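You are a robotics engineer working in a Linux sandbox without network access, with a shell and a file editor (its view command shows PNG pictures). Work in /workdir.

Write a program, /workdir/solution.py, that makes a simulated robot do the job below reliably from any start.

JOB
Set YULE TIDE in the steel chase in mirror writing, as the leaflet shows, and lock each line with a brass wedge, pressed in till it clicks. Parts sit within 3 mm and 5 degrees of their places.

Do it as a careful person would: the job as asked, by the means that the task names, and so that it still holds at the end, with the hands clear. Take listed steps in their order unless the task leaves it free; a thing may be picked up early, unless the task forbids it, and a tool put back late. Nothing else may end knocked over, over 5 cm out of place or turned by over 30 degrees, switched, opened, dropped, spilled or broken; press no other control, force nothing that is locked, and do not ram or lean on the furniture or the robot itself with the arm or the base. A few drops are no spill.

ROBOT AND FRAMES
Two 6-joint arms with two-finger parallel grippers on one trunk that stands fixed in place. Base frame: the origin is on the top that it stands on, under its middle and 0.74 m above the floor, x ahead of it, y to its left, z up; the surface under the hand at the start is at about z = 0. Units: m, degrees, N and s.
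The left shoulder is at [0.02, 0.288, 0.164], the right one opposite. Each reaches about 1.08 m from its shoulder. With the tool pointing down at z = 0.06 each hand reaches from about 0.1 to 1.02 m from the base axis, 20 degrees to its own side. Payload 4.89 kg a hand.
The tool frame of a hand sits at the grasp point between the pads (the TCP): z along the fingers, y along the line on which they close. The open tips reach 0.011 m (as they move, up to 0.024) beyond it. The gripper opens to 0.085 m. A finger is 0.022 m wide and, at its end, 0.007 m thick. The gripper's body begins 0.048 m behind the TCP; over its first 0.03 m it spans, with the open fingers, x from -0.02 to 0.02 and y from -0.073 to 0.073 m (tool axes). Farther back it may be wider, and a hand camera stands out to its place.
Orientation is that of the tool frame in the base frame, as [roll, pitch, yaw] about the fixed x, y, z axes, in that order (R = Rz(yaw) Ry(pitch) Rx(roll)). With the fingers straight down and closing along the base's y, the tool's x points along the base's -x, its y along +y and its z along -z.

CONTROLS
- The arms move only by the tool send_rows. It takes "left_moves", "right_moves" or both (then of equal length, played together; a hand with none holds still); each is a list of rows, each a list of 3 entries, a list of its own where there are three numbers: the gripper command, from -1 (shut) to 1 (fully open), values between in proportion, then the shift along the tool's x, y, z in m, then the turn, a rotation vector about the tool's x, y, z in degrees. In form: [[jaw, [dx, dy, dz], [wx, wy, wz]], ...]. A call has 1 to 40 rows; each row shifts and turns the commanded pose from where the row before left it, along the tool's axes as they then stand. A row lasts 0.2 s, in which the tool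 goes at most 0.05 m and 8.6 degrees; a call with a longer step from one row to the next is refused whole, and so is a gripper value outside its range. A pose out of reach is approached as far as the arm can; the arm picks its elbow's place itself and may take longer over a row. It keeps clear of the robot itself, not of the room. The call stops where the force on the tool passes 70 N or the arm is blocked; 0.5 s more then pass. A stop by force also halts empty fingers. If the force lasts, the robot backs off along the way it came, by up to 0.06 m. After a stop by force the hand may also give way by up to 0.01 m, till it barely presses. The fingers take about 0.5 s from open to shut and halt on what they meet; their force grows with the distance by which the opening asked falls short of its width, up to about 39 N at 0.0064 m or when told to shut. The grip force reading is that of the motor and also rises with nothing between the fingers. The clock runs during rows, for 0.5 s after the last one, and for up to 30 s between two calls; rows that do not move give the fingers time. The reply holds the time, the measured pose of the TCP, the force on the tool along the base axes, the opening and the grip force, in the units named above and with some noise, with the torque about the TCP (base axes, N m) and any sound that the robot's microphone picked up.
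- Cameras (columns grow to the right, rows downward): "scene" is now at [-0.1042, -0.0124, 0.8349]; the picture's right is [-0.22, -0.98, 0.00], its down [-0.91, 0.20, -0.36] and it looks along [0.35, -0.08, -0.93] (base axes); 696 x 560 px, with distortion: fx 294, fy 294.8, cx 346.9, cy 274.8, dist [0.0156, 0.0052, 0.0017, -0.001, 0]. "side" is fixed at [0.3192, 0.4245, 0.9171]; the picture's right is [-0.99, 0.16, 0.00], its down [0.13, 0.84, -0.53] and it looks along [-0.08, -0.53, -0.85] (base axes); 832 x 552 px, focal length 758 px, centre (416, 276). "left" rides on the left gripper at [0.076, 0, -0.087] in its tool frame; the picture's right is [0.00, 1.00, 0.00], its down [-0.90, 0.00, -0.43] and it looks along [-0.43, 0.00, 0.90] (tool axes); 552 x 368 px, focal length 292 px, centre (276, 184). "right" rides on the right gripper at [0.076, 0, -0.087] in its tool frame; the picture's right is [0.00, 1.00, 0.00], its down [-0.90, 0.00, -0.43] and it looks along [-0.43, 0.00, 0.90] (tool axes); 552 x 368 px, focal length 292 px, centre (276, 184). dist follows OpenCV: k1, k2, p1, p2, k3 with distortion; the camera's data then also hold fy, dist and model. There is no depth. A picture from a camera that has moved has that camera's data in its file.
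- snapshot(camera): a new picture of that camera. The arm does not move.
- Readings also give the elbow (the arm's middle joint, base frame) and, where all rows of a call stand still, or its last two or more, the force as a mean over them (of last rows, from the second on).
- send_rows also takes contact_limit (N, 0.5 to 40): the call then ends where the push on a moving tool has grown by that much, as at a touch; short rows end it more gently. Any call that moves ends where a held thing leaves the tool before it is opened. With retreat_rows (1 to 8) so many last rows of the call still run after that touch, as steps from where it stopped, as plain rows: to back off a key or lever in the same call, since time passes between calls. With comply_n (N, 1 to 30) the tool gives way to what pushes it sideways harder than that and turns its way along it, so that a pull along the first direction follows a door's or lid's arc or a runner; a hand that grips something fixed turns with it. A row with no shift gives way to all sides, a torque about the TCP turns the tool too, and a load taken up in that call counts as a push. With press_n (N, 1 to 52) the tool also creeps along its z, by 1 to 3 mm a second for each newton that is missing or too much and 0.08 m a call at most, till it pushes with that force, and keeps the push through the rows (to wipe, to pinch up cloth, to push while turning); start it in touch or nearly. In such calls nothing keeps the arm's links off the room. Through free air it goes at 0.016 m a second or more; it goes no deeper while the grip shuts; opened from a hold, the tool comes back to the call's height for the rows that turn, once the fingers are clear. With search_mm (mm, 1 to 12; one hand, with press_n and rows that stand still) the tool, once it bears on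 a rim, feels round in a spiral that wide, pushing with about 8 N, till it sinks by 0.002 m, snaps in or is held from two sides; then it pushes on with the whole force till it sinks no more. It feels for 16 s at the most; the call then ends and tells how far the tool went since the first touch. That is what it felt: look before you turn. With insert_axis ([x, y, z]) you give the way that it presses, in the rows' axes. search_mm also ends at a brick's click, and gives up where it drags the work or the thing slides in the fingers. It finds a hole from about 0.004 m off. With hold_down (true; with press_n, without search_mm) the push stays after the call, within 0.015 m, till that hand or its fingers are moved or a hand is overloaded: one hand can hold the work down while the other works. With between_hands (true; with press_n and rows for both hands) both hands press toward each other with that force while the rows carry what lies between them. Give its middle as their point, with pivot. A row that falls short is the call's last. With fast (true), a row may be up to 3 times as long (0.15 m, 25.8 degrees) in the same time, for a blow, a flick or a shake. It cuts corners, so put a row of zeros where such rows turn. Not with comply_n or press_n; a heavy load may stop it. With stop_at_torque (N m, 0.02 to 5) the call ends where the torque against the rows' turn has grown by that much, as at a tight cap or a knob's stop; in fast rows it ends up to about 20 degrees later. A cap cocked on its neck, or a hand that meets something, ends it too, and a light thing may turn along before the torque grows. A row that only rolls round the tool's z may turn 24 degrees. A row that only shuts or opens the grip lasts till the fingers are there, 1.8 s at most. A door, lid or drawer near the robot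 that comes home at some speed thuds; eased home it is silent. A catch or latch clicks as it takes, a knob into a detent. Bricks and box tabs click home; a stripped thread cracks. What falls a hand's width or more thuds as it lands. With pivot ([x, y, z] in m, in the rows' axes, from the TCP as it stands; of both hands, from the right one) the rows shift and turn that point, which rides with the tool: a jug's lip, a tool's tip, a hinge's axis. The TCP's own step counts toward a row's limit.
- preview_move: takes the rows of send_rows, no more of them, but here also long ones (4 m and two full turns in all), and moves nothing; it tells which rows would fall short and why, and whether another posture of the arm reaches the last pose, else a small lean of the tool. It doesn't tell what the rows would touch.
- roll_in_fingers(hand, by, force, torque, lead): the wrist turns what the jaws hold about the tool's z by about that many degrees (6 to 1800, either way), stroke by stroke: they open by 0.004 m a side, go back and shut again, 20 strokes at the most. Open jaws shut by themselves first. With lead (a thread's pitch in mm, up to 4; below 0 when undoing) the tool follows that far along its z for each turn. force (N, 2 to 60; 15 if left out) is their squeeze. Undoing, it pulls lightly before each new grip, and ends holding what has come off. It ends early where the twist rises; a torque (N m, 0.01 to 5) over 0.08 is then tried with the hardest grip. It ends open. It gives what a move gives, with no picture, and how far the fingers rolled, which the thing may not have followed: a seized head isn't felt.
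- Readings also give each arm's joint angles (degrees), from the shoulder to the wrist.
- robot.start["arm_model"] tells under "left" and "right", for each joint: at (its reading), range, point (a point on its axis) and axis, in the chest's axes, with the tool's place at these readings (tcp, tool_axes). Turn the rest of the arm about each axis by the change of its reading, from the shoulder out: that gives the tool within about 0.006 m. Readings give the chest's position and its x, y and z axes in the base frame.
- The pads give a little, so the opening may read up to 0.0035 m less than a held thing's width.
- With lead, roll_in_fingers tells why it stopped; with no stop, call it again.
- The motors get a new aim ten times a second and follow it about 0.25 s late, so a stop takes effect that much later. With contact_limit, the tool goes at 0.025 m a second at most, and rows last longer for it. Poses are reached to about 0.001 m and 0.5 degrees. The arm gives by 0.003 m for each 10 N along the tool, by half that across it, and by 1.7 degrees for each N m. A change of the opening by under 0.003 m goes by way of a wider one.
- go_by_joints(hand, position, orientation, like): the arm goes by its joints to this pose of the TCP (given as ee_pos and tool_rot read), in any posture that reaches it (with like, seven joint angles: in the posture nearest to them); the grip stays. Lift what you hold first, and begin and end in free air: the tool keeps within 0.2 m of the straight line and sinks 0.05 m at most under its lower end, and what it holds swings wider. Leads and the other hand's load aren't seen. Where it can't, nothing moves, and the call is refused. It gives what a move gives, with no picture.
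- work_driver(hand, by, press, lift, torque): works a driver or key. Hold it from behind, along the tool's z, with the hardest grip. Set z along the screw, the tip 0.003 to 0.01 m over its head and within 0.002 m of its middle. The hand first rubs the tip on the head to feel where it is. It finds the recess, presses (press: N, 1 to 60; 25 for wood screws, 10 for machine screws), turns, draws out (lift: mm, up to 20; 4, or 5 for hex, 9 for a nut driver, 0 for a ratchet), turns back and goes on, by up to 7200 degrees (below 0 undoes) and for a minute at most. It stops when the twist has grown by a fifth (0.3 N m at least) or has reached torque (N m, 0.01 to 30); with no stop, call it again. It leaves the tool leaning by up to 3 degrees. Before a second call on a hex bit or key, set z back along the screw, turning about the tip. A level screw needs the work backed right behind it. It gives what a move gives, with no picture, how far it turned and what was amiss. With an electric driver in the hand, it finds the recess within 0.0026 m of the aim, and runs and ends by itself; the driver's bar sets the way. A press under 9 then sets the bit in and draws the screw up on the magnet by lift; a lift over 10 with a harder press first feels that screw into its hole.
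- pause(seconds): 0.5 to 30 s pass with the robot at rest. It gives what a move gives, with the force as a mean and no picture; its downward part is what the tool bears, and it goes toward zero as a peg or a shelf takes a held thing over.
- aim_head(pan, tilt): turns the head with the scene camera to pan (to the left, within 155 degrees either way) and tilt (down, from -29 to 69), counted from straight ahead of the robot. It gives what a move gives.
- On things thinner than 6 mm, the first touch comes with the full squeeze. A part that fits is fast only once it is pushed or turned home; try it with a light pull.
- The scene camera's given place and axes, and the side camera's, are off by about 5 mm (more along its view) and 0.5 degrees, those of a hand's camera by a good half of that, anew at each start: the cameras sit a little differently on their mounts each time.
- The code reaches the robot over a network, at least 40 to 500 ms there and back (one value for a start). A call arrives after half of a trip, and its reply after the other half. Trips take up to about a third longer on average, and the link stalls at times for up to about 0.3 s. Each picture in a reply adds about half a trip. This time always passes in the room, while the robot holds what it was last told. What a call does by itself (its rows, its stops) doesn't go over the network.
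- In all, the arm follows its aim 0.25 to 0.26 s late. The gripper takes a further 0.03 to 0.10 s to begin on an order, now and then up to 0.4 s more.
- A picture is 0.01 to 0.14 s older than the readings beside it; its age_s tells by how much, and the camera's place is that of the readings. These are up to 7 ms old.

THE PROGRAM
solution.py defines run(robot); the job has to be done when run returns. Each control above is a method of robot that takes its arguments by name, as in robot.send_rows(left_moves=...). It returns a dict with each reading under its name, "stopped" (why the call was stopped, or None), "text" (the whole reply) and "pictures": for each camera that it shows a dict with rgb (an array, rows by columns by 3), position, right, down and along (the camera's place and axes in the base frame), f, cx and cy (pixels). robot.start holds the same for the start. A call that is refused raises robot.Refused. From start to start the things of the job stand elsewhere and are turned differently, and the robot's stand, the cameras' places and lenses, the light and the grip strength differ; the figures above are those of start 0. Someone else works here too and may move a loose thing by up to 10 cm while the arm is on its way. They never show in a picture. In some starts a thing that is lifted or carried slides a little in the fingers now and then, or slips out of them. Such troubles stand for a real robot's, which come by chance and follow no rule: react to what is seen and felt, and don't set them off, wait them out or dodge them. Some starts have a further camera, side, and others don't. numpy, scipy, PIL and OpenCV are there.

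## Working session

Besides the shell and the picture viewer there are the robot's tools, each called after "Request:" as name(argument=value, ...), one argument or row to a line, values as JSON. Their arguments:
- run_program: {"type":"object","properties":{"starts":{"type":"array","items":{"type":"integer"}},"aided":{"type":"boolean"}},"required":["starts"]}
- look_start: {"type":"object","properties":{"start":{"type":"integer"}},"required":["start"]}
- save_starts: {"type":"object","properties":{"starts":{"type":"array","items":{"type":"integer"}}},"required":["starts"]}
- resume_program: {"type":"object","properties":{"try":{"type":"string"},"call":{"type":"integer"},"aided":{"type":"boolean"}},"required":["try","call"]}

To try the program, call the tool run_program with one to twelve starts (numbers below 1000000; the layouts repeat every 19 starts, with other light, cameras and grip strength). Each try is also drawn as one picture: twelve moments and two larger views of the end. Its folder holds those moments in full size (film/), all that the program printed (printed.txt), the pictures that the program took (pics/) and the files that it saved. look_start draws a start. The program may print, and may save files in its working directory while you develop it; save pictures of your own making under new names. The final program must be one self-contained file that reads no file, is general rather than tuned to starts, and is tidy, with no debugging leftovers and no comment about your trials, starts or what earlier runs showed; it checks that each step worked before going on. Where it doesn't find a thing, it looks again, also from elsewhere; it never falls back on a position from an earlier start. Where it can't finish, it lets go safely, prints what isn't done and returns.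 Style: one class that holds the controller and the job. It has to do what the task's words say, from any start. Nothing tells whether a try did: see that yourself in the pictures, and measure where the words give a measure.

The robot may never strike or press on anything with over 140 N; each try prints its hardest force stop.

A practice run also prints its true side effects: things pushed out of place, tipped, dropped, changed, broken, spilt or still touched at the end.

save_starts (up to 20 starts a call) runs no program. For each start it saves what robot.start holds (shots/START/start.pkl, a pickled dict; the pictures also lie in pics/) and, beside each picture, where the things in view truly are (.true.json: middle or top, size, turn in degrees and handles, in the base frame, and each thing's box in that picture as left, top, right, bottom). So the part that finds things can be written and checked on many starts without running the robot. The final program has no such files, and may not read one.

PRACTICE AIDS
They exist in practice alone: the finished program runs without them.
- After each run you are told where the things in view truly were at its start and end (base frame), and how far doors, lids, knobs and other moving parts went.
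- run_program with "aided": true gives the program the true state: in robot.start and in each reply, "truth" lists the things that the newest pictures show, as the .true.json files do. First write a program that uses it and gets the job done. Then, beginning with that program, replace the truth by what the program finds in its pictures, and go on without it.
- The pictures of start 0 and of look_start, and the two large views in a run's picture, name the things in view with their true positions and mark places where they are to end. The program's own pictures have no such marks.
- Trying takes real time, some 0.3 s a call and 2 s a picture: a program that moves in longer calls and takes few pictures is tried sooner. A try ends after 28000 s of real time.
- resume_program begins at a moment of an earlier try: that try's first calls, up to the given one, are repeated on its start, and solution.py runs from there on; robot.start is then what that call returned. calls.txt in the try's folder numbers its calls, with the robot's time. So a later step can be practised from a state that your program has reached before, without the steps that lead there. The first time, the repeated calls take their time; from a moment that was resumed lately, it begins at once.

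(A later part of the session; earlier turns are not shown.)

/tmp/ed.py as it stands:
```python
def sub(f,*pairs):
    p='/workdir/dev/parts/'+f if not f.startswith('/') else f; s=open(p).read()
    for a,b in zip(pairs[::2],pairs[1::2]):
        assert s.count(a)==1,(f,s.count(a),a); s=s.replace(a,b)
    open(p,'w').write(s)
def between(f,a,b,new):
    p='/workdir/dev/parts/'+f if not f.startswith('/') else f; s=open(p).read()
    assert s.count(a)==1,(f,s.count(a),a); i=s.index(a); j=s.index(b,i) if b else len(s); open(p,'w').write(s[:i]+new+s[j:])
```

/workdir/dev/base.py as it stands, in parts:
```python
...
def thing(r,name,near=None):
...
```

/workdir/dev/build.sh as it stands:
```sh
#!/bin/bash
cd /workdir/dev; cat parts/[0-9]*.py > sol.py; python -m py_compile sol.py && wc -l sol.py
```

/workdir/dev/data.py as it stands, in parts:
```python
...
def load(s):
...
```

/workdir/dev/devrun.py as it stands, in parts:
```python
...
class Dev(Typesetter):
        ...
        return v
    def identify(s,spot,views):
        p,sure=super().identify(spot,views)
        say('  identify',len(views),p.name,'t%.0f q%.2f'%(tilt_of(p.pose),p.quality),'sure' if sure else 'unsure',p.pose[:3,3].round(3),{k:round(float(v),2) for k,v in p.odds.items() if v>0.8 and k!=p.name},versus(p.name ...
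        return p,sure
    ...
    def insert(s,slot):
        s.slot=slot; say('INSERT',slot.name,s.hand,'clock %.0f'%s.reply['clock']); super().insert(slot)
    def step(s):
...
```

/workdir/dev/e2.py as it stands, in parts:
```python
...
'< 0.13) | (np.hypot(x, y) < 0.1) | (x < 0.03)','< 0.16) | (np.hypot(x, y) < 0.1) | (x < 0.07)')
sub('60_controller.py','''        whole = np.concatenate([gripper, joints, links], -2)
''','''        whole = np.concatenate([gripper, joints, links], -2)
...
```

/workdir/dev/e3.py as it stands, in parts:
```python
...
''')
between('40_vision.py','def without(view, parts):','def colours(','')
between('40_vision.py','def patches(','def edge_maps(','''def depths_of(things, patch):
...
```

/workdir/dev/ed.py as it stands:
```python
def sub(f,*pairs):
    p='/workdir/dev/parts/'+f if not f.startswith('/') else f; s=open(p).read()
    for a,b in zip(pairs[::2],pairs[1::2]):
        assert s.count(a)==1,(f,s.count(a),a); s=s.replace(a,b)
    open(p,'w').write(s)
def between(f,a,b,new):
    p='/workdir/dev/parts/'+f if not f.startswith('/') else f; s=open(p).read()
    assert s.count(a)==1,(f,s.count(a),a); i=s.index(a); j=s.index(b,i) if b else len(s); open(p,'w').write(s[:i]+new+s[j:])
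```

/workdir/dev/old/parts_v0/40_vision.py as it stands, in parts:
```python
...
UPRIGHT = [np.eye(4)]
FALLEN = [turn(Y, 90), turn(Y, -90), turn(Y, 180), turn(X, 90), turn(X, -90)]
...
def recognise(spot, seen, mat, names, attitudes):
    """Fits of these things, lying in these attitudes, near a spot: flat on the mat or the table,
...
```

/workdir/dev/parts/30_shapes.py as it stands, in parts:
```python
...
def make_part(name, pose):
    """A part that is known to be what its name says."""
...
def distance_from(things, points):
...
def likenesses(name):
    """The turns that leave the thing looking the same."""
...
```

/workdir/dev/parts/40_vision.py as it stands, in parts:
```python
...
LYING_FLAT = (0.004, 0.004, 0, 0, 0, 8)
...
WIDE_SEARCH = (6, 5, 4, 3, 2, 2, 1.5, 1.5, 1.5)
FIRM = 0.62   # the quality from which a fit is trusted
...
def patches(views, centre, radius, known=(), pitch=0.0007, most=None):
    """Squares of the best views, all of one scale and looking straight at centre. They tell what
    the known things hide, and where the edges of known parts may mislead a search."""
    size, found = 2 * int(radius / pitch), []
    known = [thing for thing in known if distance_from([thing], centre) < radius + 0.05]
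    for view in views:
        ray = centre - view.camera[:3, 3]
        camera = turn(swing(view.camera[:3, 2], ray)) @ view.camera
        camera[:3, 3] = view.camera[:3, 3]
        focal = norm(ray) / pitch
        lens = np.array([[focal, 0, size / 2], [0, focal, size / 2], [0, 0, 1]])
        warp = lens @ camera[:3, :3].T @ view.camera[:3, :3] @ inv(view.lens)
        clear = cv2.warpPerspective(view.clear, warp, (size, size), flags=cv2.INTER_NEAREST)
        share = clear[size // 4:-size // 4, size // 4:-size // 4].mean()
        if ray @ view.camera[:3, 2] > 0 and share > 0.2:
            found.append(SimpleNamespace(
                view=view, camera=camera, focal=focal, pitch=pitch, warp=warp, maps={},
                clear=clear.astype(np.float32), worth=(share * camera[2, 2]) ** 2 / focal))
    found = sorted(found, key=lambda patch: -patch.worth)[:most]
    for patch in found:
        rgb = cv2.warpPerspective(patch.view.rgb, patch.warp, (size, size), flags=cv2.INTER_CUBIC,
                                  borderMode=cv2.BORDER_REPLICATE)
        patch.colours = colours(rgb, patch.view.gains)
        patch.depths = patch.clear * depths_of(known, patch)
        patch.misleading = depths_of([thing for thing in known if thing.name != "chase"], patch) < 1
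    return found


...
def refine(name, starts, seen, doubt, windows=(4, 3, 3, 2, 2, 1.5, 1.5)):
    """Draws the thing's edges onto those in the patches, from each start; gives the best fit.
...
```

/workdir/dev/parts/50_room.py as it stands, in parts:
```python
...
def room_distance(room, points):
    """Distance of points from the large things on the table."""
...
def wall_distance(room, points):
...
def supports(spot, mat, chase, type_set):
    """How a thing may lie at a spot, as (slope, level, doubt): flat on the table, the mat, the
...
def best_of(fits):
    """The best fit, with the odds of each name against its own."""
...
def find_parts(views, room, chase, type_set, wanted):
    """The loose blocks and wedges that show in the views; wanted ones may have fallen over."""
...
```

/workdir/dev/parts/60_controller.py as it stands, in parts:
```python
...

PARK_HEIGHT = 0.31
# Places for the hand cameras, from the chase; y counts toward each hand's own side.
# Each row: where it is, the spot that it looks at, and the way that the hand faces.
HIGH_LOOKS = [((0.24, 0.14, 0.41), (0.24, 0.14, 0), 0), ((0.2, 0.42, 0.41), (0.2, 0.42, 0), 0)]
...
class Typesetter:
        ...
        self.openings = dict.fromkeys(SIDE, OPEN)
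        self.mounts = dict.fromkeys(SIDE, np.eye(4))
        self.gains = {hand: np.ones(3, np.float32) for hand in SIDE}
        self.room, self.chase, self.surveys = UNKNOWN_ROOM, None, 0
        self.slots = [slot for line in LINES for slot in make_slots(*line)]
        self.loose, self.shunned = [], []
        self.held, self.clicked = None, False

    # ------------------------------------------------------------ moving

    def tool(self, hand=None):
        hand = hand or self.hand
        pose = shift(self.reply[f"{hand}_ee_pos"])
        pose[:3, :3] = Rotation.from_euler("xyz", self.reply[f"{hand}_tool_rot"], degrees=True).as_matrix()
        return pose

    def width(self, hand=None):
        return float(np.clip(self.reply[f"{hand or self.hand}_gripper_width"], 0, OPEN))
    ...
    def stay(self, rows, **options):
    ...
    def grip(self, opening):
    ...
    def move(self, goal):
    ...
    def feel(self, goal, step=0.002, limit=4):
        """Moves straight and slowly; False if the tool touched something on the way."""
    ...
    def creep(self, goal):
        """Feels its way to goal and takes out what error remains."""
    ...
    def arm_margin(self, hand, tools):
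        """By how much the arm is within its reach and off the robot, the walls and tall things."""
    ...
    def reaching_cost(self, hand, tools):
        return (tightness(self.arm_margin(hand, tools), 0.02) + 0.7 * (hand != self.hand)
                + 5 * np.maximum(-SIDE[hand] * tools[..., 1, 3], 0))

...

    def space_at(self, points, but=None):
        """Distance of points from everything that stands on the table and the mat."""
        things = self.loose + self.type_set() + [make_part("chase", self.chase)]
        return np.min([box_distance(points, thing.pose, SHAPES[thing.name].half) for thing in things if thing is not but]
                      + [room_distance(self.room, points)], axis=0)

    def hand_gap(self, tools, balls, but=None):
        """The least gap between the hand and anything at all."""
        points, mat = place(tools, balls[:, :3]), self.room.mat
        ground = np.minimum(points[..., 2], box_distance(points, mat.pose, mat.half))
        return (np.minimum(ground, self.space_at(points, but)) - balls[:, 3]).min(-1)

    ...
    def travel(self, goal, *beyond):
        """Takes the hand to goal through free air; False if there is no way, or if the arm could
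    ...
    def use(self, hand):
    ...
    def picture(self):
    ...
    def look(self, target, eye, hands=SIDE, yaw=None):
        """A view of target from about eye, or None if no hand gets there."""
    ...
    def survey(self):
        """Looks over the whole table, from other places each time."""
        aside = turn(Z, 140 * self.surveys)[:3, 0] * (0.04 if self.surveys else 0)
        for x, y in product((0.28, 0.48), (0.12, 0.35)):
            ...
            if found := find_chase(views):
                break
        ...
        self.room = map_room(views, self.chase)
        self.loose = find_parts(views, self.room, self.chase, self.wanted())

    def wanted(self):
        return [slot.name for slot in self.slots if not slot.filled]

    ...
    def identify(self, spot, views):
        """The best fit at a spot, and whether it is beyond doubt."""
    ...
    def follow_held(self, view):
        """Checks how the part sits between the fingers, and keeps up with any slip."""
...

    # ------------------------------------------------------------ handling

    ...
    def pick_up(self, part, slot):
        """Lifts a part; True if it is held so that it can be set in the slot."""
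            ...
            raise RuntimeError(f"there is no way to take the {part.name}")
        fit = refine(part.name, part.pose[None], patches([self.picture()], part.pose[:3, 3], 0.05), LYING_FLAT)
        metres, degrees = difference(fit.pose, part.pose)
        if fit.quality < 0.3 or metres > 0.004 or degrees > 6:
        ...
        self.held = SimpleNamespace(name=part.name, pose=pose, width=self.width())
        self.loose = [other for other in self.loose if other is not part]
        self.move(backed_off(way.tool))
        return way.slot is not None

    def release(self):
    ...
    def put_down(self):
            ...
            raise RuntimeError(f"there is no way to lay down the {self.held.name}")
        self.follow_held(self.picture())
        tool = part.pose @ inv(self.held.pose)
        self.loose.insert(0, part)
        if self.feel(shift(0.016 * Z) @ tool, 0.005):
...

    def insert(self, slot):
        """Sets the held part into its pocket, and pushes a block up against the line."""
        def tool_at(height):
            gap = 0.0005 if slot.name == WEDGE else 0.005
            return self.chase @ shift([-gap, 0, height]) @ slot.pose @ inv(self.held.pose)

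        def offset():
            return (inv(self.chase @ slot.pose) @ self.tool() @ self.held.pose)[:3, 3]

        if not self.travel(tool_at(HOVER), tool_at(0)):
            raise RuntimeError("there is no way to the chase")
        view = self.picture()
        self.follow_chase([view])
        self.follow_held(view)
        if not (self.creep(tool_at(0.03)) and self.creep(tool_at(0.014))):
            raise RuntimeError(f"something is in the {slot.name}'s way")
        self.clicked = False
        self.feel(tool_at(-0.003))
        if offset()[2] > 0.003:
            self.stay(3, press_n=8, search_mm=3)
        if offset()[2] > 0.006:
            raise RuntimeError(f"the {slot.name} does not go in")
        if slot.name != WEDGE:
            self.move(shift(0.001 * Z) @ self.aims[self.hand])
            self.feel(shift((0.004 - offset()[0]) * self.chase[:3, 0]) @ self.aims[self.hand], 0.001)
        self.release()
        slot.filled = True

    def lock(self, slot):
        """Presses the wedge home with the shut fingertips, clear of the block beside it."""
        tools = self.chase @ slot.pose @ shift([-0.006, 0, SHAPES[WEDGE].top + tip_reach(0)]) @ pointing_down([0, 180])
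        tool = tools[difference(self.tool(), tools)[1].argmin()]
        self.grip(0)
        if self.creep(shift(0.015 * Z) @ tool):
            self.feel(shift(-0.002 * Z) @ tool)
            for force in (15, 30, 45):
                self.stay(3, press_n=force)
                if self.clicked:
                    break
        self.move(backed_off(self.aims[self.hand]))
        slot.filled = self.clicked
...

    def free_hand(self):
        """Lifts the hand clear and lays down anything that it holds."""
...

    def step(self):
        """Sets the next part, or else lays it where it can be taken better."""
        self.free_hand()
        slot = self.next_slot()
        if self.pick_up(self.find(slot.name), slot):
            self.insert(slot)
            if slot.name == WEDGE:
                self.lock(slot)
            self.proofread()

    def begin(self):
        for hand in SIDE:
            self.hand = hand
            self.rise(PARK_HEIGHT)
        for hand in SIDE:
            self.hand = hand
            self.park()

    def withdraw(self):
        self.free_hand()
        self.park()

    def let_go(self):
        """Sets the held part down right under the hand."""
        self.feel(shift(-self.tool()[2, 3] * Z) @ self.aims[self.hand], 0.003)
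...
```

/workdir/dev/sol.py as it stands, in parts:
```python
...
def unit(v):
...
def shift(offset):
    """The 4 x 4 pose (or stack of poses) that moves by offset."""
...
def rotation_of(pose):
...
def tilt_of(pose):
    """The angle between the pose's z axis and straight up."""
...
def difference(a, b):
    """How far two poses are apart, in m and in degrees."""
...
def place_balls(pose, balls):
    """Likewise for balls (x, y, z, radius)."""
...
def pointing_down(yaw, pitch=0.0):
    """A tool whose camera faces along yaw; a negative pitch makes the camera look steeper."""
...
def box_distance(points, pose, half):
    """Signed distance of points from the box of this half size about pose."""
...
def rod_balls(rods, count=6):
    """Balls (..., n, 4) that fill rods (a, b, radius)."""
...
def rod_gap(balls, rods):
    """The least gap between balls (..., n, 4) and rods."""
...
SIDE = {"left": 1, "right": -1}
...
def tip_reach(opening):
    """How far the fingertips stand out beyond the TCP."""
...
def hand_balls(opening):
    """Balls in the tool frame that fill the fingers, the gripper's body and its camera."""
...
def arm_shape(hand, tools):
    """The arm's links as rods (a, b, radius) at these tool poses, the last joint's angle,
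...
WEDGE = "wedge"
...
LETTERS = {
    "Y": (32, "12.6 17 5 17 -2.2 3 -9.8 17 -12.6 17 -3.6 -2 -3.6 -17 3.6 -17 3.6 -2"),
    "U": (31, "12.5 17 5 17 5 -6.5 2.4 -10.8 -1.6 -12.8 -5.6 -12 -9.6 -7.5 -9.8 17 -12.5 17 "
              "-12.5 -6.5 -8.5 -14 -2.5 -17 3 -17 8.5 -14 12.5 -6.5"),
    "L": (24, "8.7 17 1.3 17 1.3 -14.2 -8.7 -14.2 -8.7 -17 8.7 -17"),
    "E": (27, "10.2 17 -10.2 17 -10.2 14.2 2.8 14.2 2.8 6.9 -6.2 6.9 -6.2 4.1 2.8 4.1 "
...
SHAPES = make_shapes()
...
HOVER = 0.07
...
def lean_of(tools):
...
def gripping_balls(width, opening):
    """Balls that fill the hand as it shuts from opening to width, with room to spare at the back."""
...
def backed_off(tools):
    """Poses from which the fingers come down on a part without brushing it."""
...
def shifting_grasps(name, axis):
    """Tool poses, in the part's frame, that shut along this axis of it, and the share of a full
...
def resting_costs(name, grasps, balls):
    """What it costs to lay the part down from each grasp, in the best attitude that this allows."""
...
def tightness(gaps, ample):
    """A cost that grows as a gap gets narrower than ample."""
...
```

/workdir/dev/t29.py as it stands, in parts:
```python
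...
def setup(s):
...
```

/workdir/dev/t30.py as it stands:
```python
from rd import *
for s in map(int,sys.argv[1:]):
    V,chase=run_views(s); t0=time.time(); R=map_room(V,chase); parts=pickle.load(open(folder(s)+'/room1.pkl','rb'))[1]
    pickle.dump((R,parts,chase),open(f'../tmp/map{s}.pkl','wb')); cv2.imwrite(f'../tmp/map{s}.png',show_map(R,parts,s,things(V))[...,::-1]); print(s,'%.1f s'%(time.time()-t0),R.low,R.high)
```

```bash
cd /workdir/dev; cat > e4.py <<'E'
from ed import *
f='60_controller.py'
sub('40_vision.py','''    known = [thing for thing in known if distance_from([thing], centre) < radius + 0.05]
''','''    known = [thing for thing in known if thing.quality > FIRM and distance_from([thing], centre) < radius + 0.05]
''')
between(f,'    def space_at(','    def hand_gap(','''    def space_at(self, points, but=None):
        """Distance of points from everything that stands on the table and the mat."""
        return np.minimum(distance_from(self.things(but), points), room_distance(self.room, points))

''')
between(f,'    def wanted(self):','    # ------------------------------------------------------------ handling','''    def identify(self, guess, spot, views):
        """The best fit at a spot, and whether it is beyond doubt."""
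        site = (spot, patches(views, spot, 0.05, self.things(but=guess)),
                supports(spot, self.room.mat, self.chase, self.type_set()))
        fits = recognise(*site, [*LETTERS, WEDGE], UPRIGHT)
        if best_of(fits).quality < 0.72 or best_of(fits).name == WEDGE:
            fits += recognise(*site, sorted(set(self.wanted())), FALLEN)
        best = best_of(fits)
        rivals = [fit for fit in fits if fit.name != best.name or fit.pose[:3, 2] @ best.pose[:3, 2] < 0.7]
        return best, best.quality > FIRM and all(fit.merit < 0.94 * best.merit for fit in rivals)

    def inspect(self, guess):
        """What lies where a part was last seen, by views from close by; None if nothing does."""
        spot, length = guess.pose[:3, 3], unit(guess.pose[:3, 1] * [1, 1, 0] + 1e-6 * X)
        eyes = [spot + 0.17 * Z]
        for side in (length, np.cross(Z, length)):
            eyes += sorted((spot + 0.11 * way + 0.135 * Z for way in (side, -side)),
                           key=lambda eye: norm(eye - 0.3 * X))
        views, part = [], None
        for eye in eyes:
            hidden = room_distance(self.room, np.linspace(spot, eye, 12)[3:]).min() == 0
            if (not hidden or len(views) < 2) and (view := self.look(spot, eye)):
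                views.append(view)
                if len(views) > 1:
                    part, sure = self.identify(guess, spot, views)
                    needed = 2 + (tilt_of(part.pose) > 5) + 2 * (tilt_of(part.pose) > 45)
                    if part.quality < 0.35 or (sure and len(views) >= needed):
                        break
                    spot = part.pose[:3, 3]
        self.forget(guess)
        if not part or part.quality < 0.5:
            return None
        self.loose = [part] + [other for other in self.loose if distance_from([part], other.pose[:3, 3]) > 0.005]
        return part

    def find(self, name):
        """A loose part of this name, just seen from close by. A block that has fallen over is
        hard to read, so one that may be it will do until it stands."""
        for again in range(4):
            if again and self.surveys < MOST_SURVEYS:
                self.survey()
            for guess in sorted(self.loose, key=lambda part: -part.odds.get(name, 0))[:3]:
                if guess.odds.get(name, 0) > 0.75 and (part := self.inspect(guess)):
                    if part.name == name or (tilt_of(part.pose) > 45 and part.odds.get(name, 0) > 0.85):
                        return part
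                    part.odds = {part.name: 1}
        raise RuntimeError(f"no {name} is to be seen")

    def follow_chase(self, views):
        """Checks that the chase is where it was, and keeps up with a small shift."""
        held = [make_part(self.held.name, self.tool() @ self.held.pose)] if self.held else []
        seen = patches(views, self.chase[:3, 3], 0.13, self.type_set() + held, 0.0009)
        fit = refine("chase", self.chase[None], seen, (0.005, 0.005, 0, 0, 0, 3), WIDE_SEARCH)
        if fit.quality < 0.4 and fit.shown > 0.3:
            self.loose = []
            raise RuntimeError("the chase is not where it was")
        metres, degrees = difference(fit.pose, self.chase)
        if fit.quality > 0.75 and not self.held and (metres > 0.002 or degrees > 1):
            self.chase = fit.pose

    def is_in_place(self, part, slot):
        metres, degrees = difference(part.pose @ likenesses(part.name), self.chase @ slot.pose)
        return part.name == slot.name and ((metres < 0.0025) & (degrees < 4)).any()

    def is_seated(self, slot, views):
        pose = self.chase @ slot.pose
        others = [thing for thing in self.things() if difference(thing.pose, pose)[0] > 0.001]
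        fit = refine(slot.name, pose[None], patches(views, pose[:3, 3], 0.04, others), LYING_FLAT)
        return fit.quality > 0.5 and self.is_in_place(fit, slot)

    def misplaced(self, slots):
        """Those of these slots whose parts are not seen to sit in them."""
        middle, views = self.chase[:3, 3], []
        for side in (SIDE[self.hand] * Y, -X, -SIDE[self.hand] * Y):
            if slots and (view := self.look(middle, middle + 0.08 * side + 0.18 * Z)):
                views.append(view)
                self.follow_chase(views)
                slots = [slot for slot in slots if not self.is_seated(slot, views)]
        return slots

    def proofread(self):
        """Checks the open end of the line; a block that is out of its place counts as loose again."""
        for slot in reversed([slot for slot in self.slots if slot.filled]):
            if slot.name == WEDGE or not self.misplaced([slot]):
                break
            slot.filled = False
            self.loose.insert(0, make_part(slot.name, self.chase @ slot.pose))

''')
sub(f,'''    # ------------------------------------------------------------ moving
''','''    # ------------------------------------------------------------ what is where

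    def wanted(self):
        return [slot.name for slot in self.slots if not slot.filled]

    def next_slot(self):
        return next(slot for slot in self.slots if not slot.filled)

    def type_set(self):
        return [make_part(slot.name, self.chase @ slot.pose) for slot in self.slots if slot.filled]

    def things(self, but=None):
        return [part for part in self.loose if part is not but] + self.type_set() + [make_part("chase", self.chase)]

    def forget(self, part):
        self.loose = [other for other in self.loose if other is not part]

    # ------------------------------------------------------------ moving
''',
'find_parts(views, self.room, self.chase, self.wanted())','find_parts(views, self.room, self.chase, self.type_set(), self.wanted())',
'PARK_HEIGHT = 0.31\n','PARK_HEIGHT = 0.31\nMOST_SURVEYS = 14\n',
'''        fit = refine(part.name, part.pose[None], patches([self.picture()], part.pose[:3, 3], 0.05), LYING_FLAT)
''','''        seen = patches([self.picture()], part.pose[:3, 3], 0.05, self.things(but=part))
        fit = refine(part.name, part.pose[None], seen, LYING_FLAT)
''',
'''        self.loose = [other for other in self.loose if other is not part]
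        self.move(backed_off(way.tool))''','''        self.forget(part)
        self.move(backed_off(way.tool))''',
'''        self.follow_held(self.picture())
        tool = part.pose @ inv(self.held.pose)
''','')
between(f,'    def insert(self, slot):','    def free_hand(self):','''    def insert(self, slot):
        """Sets the held part into its pocket and pushes a block up against the line; False if it
        does not go in."""
        def tool_at(height):
            gap = 0.0005 if slot.name == WEDGE else 0.008
            return self.chase @ shift([-gap, 0, height]) @ slot.pose @ inv(self.held.pose)

        def offset():
            return (inv(self.chase @ slot.pose) @ self.tool() @ self.held.pose)[:3, 3]

        if not self.travel(tool_at(HOVER), tool_at(0)):
            raise RuntimeError("there is no way to the chase")
        self.follow_chase([self.picture()])
        if not (self.creep(tool_at(0.03)) and self.creep(tool_at(0.014))):
            return False
        self.feel(tool_at(-0.003))
        if offset()[2] > 0.003:
            self.stay(3, press_n=8, search_mm=3)
        if offset()[2] > 0.006 and not self.clicked:
            return False
        if slot.name != WEDGE:
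            self.move(shift(0.0025 * Z) @ self.aims[self.hand])
            for _ in range(2):
                if offset()[0] < -0.002:
                    self.feel(shift((0.004 - offset()[0]) * self.chase[:3, 0]) @ self.aims[self.hand], 0.001)
        self.release()
        return True

    def lock(self, slot):
        """Presses the wedge home with the shut fingertips, clear of the block beside it; False
        if it has not clicked."""
        wedge = self.chase @ slot.pose
        tools = wedge @ shift([-0.006, 0, SHAPES[WEDGE].top + tip_reach(0)]) @ pointing_down([0, 180])
        for hand, tool in sorted(product(SIDE, tools), key=lambda way: self.reaching_cost(*way)
                                 + difference(self.aims[way[0]], way[1])[1] / 90):
            self.use(hand)
            self.grip(0)
            if self.travel(backed_off(tool), tool):
                break
        else:
            raise RuntimeError("there is no way to the wedge")
        if self.creep(shift(0.015 * Z) @ tool):
            self.feel(shift(-0.002 * Z) @ tool)
            for force in (15, 30, 45):
                self.stay(3, press_n=force)
                if self.clicked:
                    break
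        self.move(backed_off(self.aims[self.hand]))
        locked, self.clicked = self.clicked, False
        return locked

''')
between(f,'    def step(self):','    def begin(self):','''    def step(self):
        """Sets the next part, or else lays it where it can be taken better."""
        self.free_hand()
        slot = self.next_slot()
        part = self.find(slot.name)
        if self.is_in_place(part, slot):
            self.forget(part)
            slot.filled = True
        elif not self.pick_up(part, slot):
            return
        else:
            slot.filled = self.insert(slot)
            self.free_hand()
            self.proofread()
        if slot.filled and slot.name == WEDGE:
            slot.filled = False
            self.loose.insert(0, part := make_part(WEDGE, self.chase @ slot.pose))
            if self.lock(slot):
                self.forget(part)
                slot.filled = True
        if not slot.filled:
            raise RuntimeError(f"the {slot.name} is not in its place")

''')
E
python e4.py; ./build.sh
```

```text
1442 sol.py
```

```bash
cd /workdir/dev; cat > e5.py <<'E'
from ed import *
f='60_controller.py'
between(f,'    def step(self):','    def begin(self):','''    def step(self):
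        """Sets the next part, or else lays it where it can be taken better."""
        self.free_hand()
        slot = self.next_slot()
        part = self.find(slot.name)
        if self.is_in_place(part, slot):
            self.forget(part)
            slot.filled = slot.name != WEDGE or self.lock(slot)
        elif self.pick_up(part, slot):
            slot.filled = self.insert(slot) and (slot.name != WEDGE or self.lock(slot))
            self.free_hand()
            self.proofread()
        else:
            return
        if not slot.filled:
            raise RuntimeError(f"the {slot.name} is not in its place")

''')
sub(f,'''        wedge = self.chase @ slot.pose
        tools = wedge @ shift(''','''        wedge = make_part(WEDGE, self.chase @ slot.pose)
        self.loose.insert(0, wedge)
        tools = wedge.pose @ shift(''',
'''        locked, self.clicked = self.clicked, False
''','''        locked, self.clicked = self.clicked, False
        if locked:
            self.forget(wedge)
''',
'''        """A loose part of this name, just seen from close by. A block that has fallen over is
        hard to read, so one that may be it will do until it stands."""
''','''        """A loose part of this name, just seen from close by; one that lies in the chase comes
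        first. A block that has fallen over is hard to read, so one that may be it will do."""
        def promise(part):
            in_chase = box_distance(part.pose[:3, 3], self.chase, SHAPES["chase"].half + Z) < 0
            return part.odds.get(name, 0) + 0.2 * in_chase

''',
'''sorted(self.loose, key=lambda part: -part.odds.get(name, 0))[:3]''','''sorted(self.loose, key=promise, reverse=True)[:3]''')
sub('/workdir/dev/devrun.py','''    def identify(s,spot,views):
        p,sure=super().identify(spot,views)''','''    def identify(s,guess,spot,views):
        p,sure=super().identify(guess,spot,views)''',
'''s.reply['clock']); super().insert(slot)''','''s.reply['clock']); return super().insert(slot)''')
E
python e5.py; ./build.sh; ./all.sh t30.py 0 2 3 4 5 6 7 8 11 13 16 18; for a in "0 239 -412" "16 232 317" "18 211 -398" "7 275 -369"; do python t29.py $a; done
```

```text
1443 sol.py
0 3.3 s [-1.    -0.698] [0.653 0.551]
3 2.9 s [-1.   -0.52] [0.701 0.539]
5 3.2 s [-1.   -0.52] [0.704 0.647]
7 3.2 s [-1.   -0.52] [0.704 0.596]
11 3.3 s [-1.    -0.719] [0.653 0.551]
16 3.4 s [-1.   -0.56] [0.653 0.599]
2 2.9 s [-1.   -0.53] [0.704 0.539]
4 3.7 s [-1.    -0.596] [0.62  0.599]
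6 3.2 s [-1.   -0.52] [0.707 0.647]
8 3.2 s [-1.   -0.74] [0.707 0.52 ]
13 3.1 s [-1.    -0.722] [0.704 0.52 ]
18 3.4 s [-1.   -0.74] [0.653 0.52 ]
wedge [ 0.2377 -0.4106  0.0095] 0.0 parks [array([0.42, 0.39, 0.31]), array([ 0.42, -0.45,  0.31])] [-1.    -0.698] [0.653 0.551]
axis 0 left n 619 gap ok 13 arm ok 2 both 0 best gap -0.0029 m -0.011 z [ 0. -0. -1.] x [-0.15  0.99 -0.  ] slack 0.054
axis 0 right n 619 gap ok 13 arm ok 15 both 0 best gap 0.0007 m -0.016 z [ 0.12 -0.76 -0.64] x [ 0.1  -0.64  0.77] slack -0.015
axis 1 left n 302 gap ok 135 arm ok 16 both 0 best gap 0.0028 m -0.002 z [-0.34 -0.05 -0.94] x [-0.93 -0.14  0.34] slack 0.045
axis 1 right n 302 gap ok 135 arm ok 71 both 3 best gap 0.0050 m 0.009 z [-0.34 -0.05 -0.94] x [-0.93 -0.14  0.34] slack 0.018
[('right', np.float64(12.8)), ('right', np.float64(13.6)), ('right', np.float64(14.1)), ('right', np.float64(14.2)), ('right', np.float64(14.3)), ('right', np.float64(14.6))]
D [0.2316 0.3172 0.0169] 13.629199247419692 parks [array([0.42, 0.45, 0.31]), array([ 0.42, -0.39,  0.31])] [-1.   -0.56] [0.653 0.599]
axis 0 left n 594 gap ok 182 arm ok 264 both 0 best gap -0.0021 m -0.009 z [-0.13 -0.12 -0.98] x [-0.75  0.66  0.02] slack -0.009
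axis 0 right n 594 gap ok 182 arm ok 89 both 0 best gap -0.0024 m -0.014 z [-0.26 -0.01 -0.97] x [ 0.72 -0.67 -0.19] slack 0.110
axis 1 left n 573 gap ok 297 arm ok 0 both 0 best gap 0.0088 m -0.031 z [ 0.   -0.24 -0.97] x [ 0.65  0.74 -0.18] slack -0.030
axis 1 right n 573 gap ok 297 arm ok 12 both 0 best gap 0.0088 m -0.003 z [ 0.   -0.24 -0.97] x [ 0.65  0.74 -0.18] slack 0.015
[]
T [ 0.2104 -0.3987  0.0186] 22.15864586718525 parks [array([0.42, 0.33, 0.31]), array([ 0.42, -0.45,  0.31])] [-1.   -0.74] [0.653 0.52 ]
axis 0 left n 538 gap ok 241 arm ok 0 both 0 best gap -0.0052 m -0.039 z [-0.47  0.15 -0.87] x [ 0.8   0.49 -0.34] slack -0.003
axis 0 right n 538 gap ok 241 arm ok 197 both 0 best gap 0.0014 m 0.008 z [-0.47  0.15 -0.87] x [ 0.8   0.49 -0.34] slack 0.037
axis 1 left n 555 gap ok 327 arm ok 0 both 0 best gap 0.0140 m -0.016 z [ 0.06  0.22 -0.97] x [ 0.37 -0.91 -0.18] slack -0.015
axis 1 right n 555 gap ok 327 arm ok 0 both 0 best gap -0.0088 m -0.030 z [-0.19  0.76 -0.63] x [-0.32  0.55  0.77] slack 0.043
[]
U [ 0.2749 -0.3678  0.0115] 0.0 parks [array([0.42, 0.45, 0.31]), array([ 0.42, -0.33,  0.31])] [-1.   -0.52] [0.704 0.596]
axis 0 left n 593 gap ok 6 arm ok 242 both 4 best gap 0.0018 m 0.009 z [ 0.  0. -1.] x [-0.39 -0.92 -0.  ] slack 0.071
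axis 0 right n 593 gap ok 6 arm ok 148 both 0 best gap -0.0009 m -0.018 z [ 0.  0. -1.] x [-0.39 -0.92 -0.  ] slack -0.018
axis 1 left n 545 gap ok 244 arm ok 62 both 62 best gap 0.0139 m 0.025 z [ 0.16 -0.07 -0.98] x [ 0.91 -0.38  0.17] slack 0.064
axis 1 right n 545 gap ok 244 arm ok 0 both 0 best gap 0.0103 m -0.017 z [-0.  0. -1.] x [-0.92  0.39  0.  ] slack -0.017
[('left', np.float64(13.1)), ('left', np.float64(13.3)), ('left', np.float64(13.4)), ('left', np.float64(13.4)), ('left', np.float64(14.1)), ('left', np.float64(14.3)), ('left', np.float64(14.4)), ('left', np.float64(14.4)), ('left', np.float64(17.9)), ('left', np.float64(18.0))]
```

```bash
cd /workdir/dev; cat mm.py; python mm.py map 2 0.9 16 18 0 7
```

```text
import sys,cv2
from geo import save
save('../tmp/a.png',[cv2.resize(cv2.imread(f'../tmp/{sys.argv[1]}{s}.png')[...,::-1],None,fx=float(sys.argv[3]),fy=float(sys.argv[3]),interpolation=cv2.INTER_AREA) for s in sys.argv[4:]],int(sys.argv[2]))
```

View /workdir/tmp/a.png

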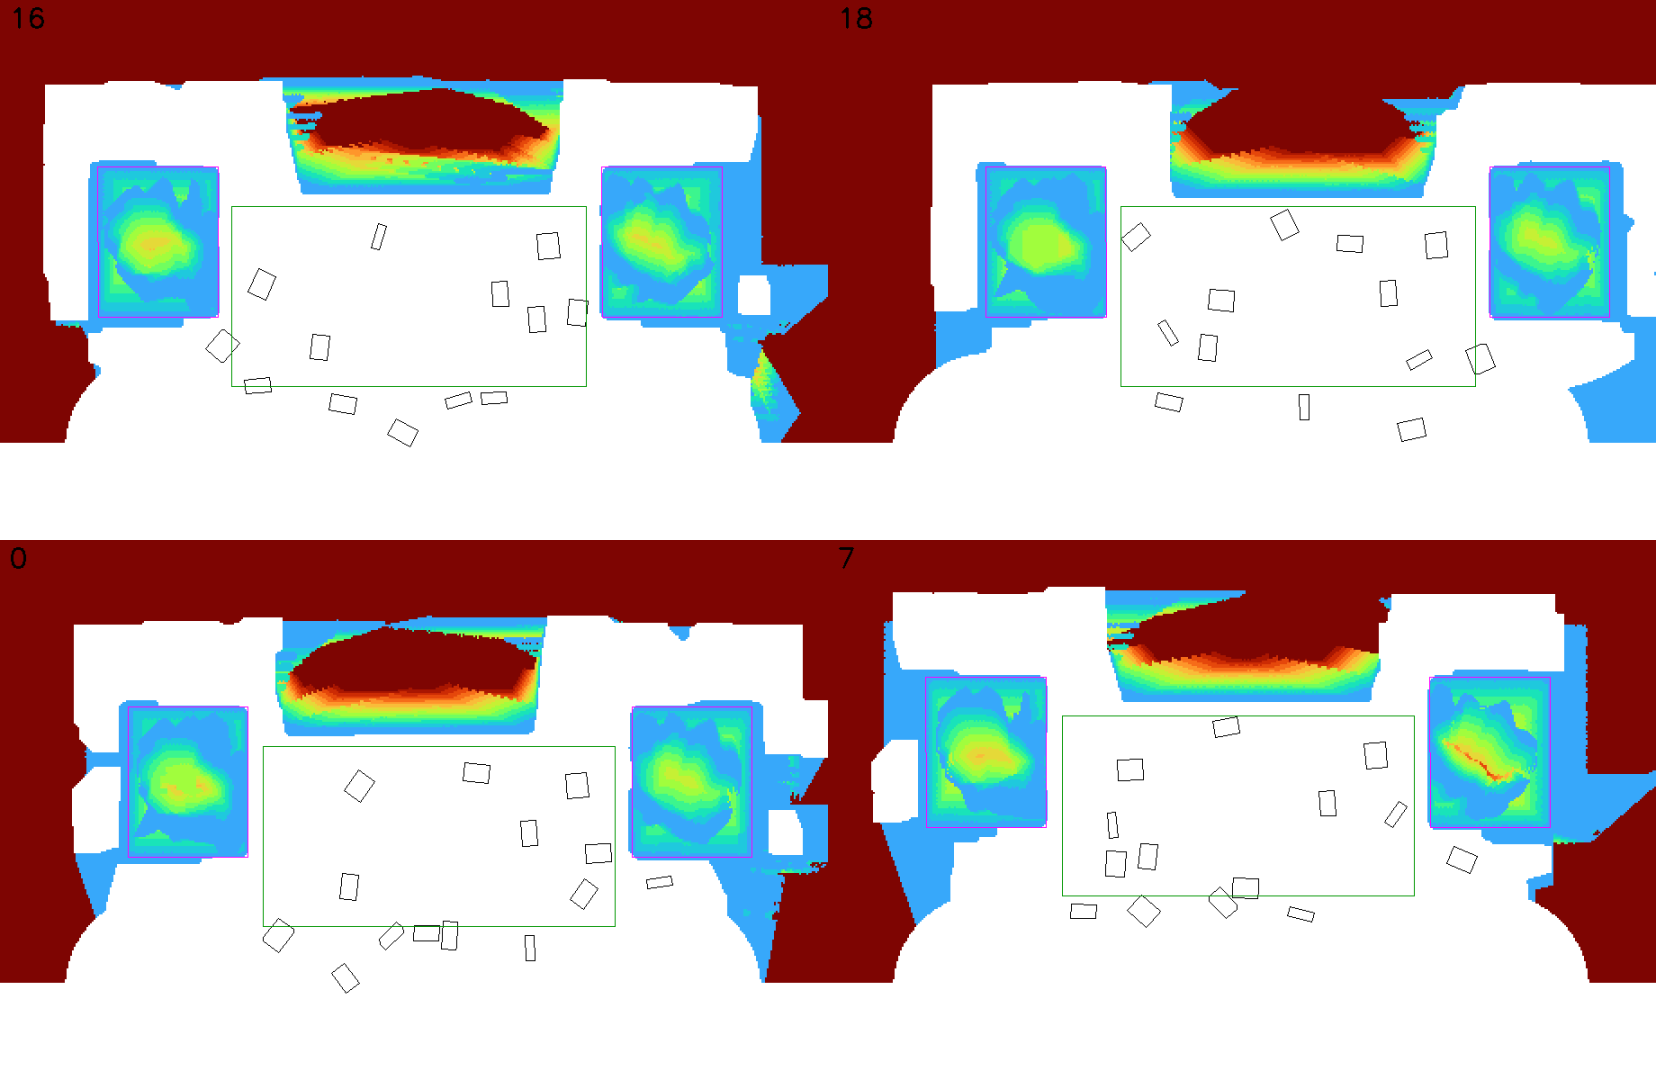

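```bash
cd /workdir/dev; cat > t34.py <<'E'
# which arm term binds for parts with no way
from t29 import *
def terms(self,hand,tools):
    rods, roll, slack = arm_shape(hand, tools)
    base, shoulder, upper_arm, elbow, forearm, wrist, neck, _ = rods.values()
    other = (self.aims if hand == self.hand else self.parks)[OTHER[hand]]
    gripper = hand_balls(OPEN); gripper = place_balls(tools, np.vstack([gripper[:-5:3], gripper[-5:]]))
    joints, links = rod_balls([wrist, neck], 3), rod_balls([upper_arm, elbow, forearm], 6)
    whole = np.concatenate([gripper, joints, links], -2); knuckle = joints[..., :3, :3]
    return np.array([slack, rod_gap(gripper, [base, shoulder, upper_arm, forearm]) - 0.025, rod_gap(whole, HEAD_POLE) - 0.005,
       rod_gap(whole, arm_shape(OTHER[hand], other)[0].values()) - 0.03,(wall_distance(self.room, whole) - whole[..., 3]).min(-1),
       (room_distance(self.room, joints) - joints[..., 3]).min(-1) - 0.015, np.minimum(room_distance(self.room, knuckle), knuckle[..., 2] - 0.04).min(-1) - 0.085])
N='slack self pole other wall joints knuckle'.split()
def why(t,part):
    out=[]
    for h in SIDE:
        best=(-9,)
        for axis,width in enumerate(2*SHAPES[part.name].half):
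            g,hold=shifting_grasps(part.name,axis); c=resting_costs(part.name,g,gripping_balls(width,width+0.014))
            ok=(hold>0.35)&(c<np.inf)&(lean_of(part.pose@g)<MOST_LEAN); T=part.pose@g[ok]
            if not ok.any(): continue
            T=T[t.hand_gap(T,gripping_balls(width,width+0.008),part)>0.0015]
            if not len(T): continue
            M=np.minimum(terms(t,h,T),terms(t,h,backed_off(T))); i=M.min(0).argmax()
            best=max(best,(M.min(0)[i],axis,' '.join('%s %.0f'%(n,m*1e3) for n,m in zip(N,M[:,i]) if m<0.002)))
        out.append((h,*best[1:]))
    print(part.name,(part.pose[:2,3]*1e3).round(),'yaw %.0f'%rotation_of(part.pose)[2],out)
for s,x,y in ((16,232,317),(18,211,-398)):
    f,t=setup(s); why(t,min(t.loose,key=lambda p:norm(p.pose[:2,3]*1e3-[x,y])))
for p in sorted(glob.glob('../tmp/noway*.pkl')):
    s=int(p[12:-4]); f,t=setup(s); print('start',s,t.chase[:2,3])
    for part in pickle.load(open(p,'rb')): t.loose=[part]; why(t,part)
E
python t34.py
```

```text
D [232. 317.] yaw 49 [('left', 0, 'slack -12 self -10'), ('right', 1, 'other -3')]
T [ 210. -399.] yaw -67 [('left', 1, 'slack -15 pole -1 other -16'), ('right', 0, 'self -0')]
start 0 [ 0.2697 -0.0437]
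D [257. 328.] yaw 180 [('left', 1, 'slack -52 self 0'), ('right', 1, 'other -10')]
L [ 235. -401.] yaw 170 [('left', 1, 'other -10'), ('right', 1, 'self -5')]
T [479. 242.] yaw -49 [('left',), ('right',)]
D [473. 237.] yaw 146 [('left',), ('right',)]
Y [ 238. -418.] yaw 26 [('left', 1, 'other -0'), ('right', 1, 'slack -21 self 1')]
start 16 [0.2692 0.0052]
Y [ 237. -371.] yaw 37 [('left', 0, 'other -14'), ('right', 0, 'slack -42 self -19 wall 1')]
wedge [ 215. -342.] yaw 9 [('left', 1, 'other -3'), ('right', 1, 'self -1')]
start 4 [0.2194 0.0046]
I [441. 309.] yaw 96 [('left',), ('right',)]
D [ 184. -353.] yaw -30 [('left', 1, 'other -50'), ('right', 1, 'slack -62 self -69')]
Y [178. 338.] yaw 66 [('left', 0, 'slack -1'), ('right', 0, 'other -45')]
I [467. 244.] yaw -79 [('left', 1, 'knuckle -6'), ('right', 1, 'other -31 joints -35 knuckle -63')]
D [169. 332.] yaw 130 [('left', 1, 'slack -32 self -28'), ('right', 0, 'other -70')]
E [186. 354.] yaw -77 [('left', 0, 'slack -27 self -30'), ('right', 0, 'other -26')]
start 5 [0.3206 0.0539]
start 7 [0.3202 0.0055]
wedge [ 551. -279.] yaw 147 [('left', 0, 'joints -46 knuckle -74'), ('right', 0, 'joints -2 knuckle -11')]
start 8 [ 0.3189 -0.0953]
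```

```bash
cd /workdir/dev; python - <<'E'
from ed import *
f='60_controller.py'
sub(f,'upper_arm, forearm]) - 0.025','upper_arm, forearm]) - 0.012','.values()) - 0.03,','.values()) - 0.012,','tightness(self.arm_margin(hand, tools), 0.02)','tightness(self.arm_margin(hand, tools), 0.03)')
E
./build.sh; sed -i 's/- 0.025, rod_gap/- 0.012, rod_gap/; s/values()) - 0.03,/values()) - 0.012,/' t34.py; python t34.py; grep -h "preview:" ../runs/014*/trace.txt | cut -d' ' -f2- | sed 's/[0-9]\+/N/g' | sort | uniq -c | sort -rn | head
```

```text
1443 sol.py
D [232. 317.] yaw 49 [('left', 0, 'slack -12'), ('right', 1, '')]
T [ 210. -399.] yaw -67 [('left', 1, 'slack -15 pole 2 other -7'), ('right', 0, '')]
start 0 [ 0.2697 -0.0437]
D [257. 328.] yaw 180 [('left', 1, 'slack -52'), ('right', 1, '')]
L [ 235. -401.] yaw 170 [('left', 1, ''), ('right', 1, '')]
T [479. 242.] yaw -49 [('left',), ('right',)]
D [473. 237.] yaw 146 [('left',), ('right',)]
Y [ 238. -418.] yaw 26 [('left', 1, ''), ('right', 1, 'slack -21')]
start 16 [0.2692 0.0052]
Y [ 237. -371.] yaw 37 [('left', 0, ''), ('right', 0, 'slack -42 self -6 wall 1')]
wedge [ 215. -342.] yaw 9 [('left', 1, ''), ('right', 1, '')]
start 4 [0.2194 0.0046]
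I [441. 309.] yaw 96 [('left',), ('right',)]
D [ 184. -353.] yaw -30 [('left', 1, 'other -32'), ('right', 1, 'slack -62 self -59')]
Y [178. 338.] yaw 66 [('left', 0, 'slack -1'), ('right', 0, 'other -27')]
I [467. 244.] yaw -79 [('left', 1, 'knuckle -6'), ('right', 1, 'other -13 joints -35 knuckle -63')]
D [169. 332.] yaw 130 [('left', 0, 'slack -21 self -21 wall -12'), ('right', 0, 'other -52')]
E [186. 354.] yaw -77 [('left', 0, 'slack -27 self -22'), ('right', 0, 'other -8')]
start 5 [0.3206 0.0539]
start 7 [0.3202 0.0055]
wedge [ 551. -279.] yaw 147 [('left', 0, 'joints -46 knuckle -74'), ('right', 0, 'joints -2 knuckle -11')]
start 8 [ 0.3189 -0.0953]
      3 preview: right hand would fall short: row N, N, N, N, N, N (row N: the arm would meet the robot's body; short by N.N m and N.N degrees; another posture of th
      2 preview: right hand would fall short: row N, N (row N: the arm would meet the robot's body; short by N.N m and N.N degrees; another posture of the arm rea
      1 preview: right hand would fall short: row N, N, N, N, N, N, N, N, N, N (row N: the arm would meet the robot's body; short by N.N m and N.N degrees
      1 preview: right hand would fall short: row N, N, N, N, N, N, N, N, N (row N: the arm would meet the robot's body; short by N.N m and N.N degrees; another 
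      1 preview: right hand would fall short: row N, N, N, N, N, N, N, N, N (row N: the arm would meet the robot's body; short by N.N m and N.N degrees; another
      1 preview: right hand would fall short: row N, N, N, N, N, N, N, N (row N: the arm would meet the robot's body; short by N.N m and N.N degrees; another pos
      1 preview: right hand would fall short: row N, N, N, N, N (row N: the arm would meet the robot's body; short by N.N m and N.N degrees; another posture of the ar
      1 preview: right hand would fall short: row N, N, N, N (row N: the arm would meet the robot's body; short by N.N m and N.N degrees; another posture of the
      1 preview: right hand would fall short: row N, N, N, N (row N: the arm would meet the robot's body; short by N.N m and N.N degrees; another posture of th
      1 preview: right hand would fall short: row N (row N: the arm would meet the robot's body; short by N.N m and N.N degrees; another posture of the arm reaches
```

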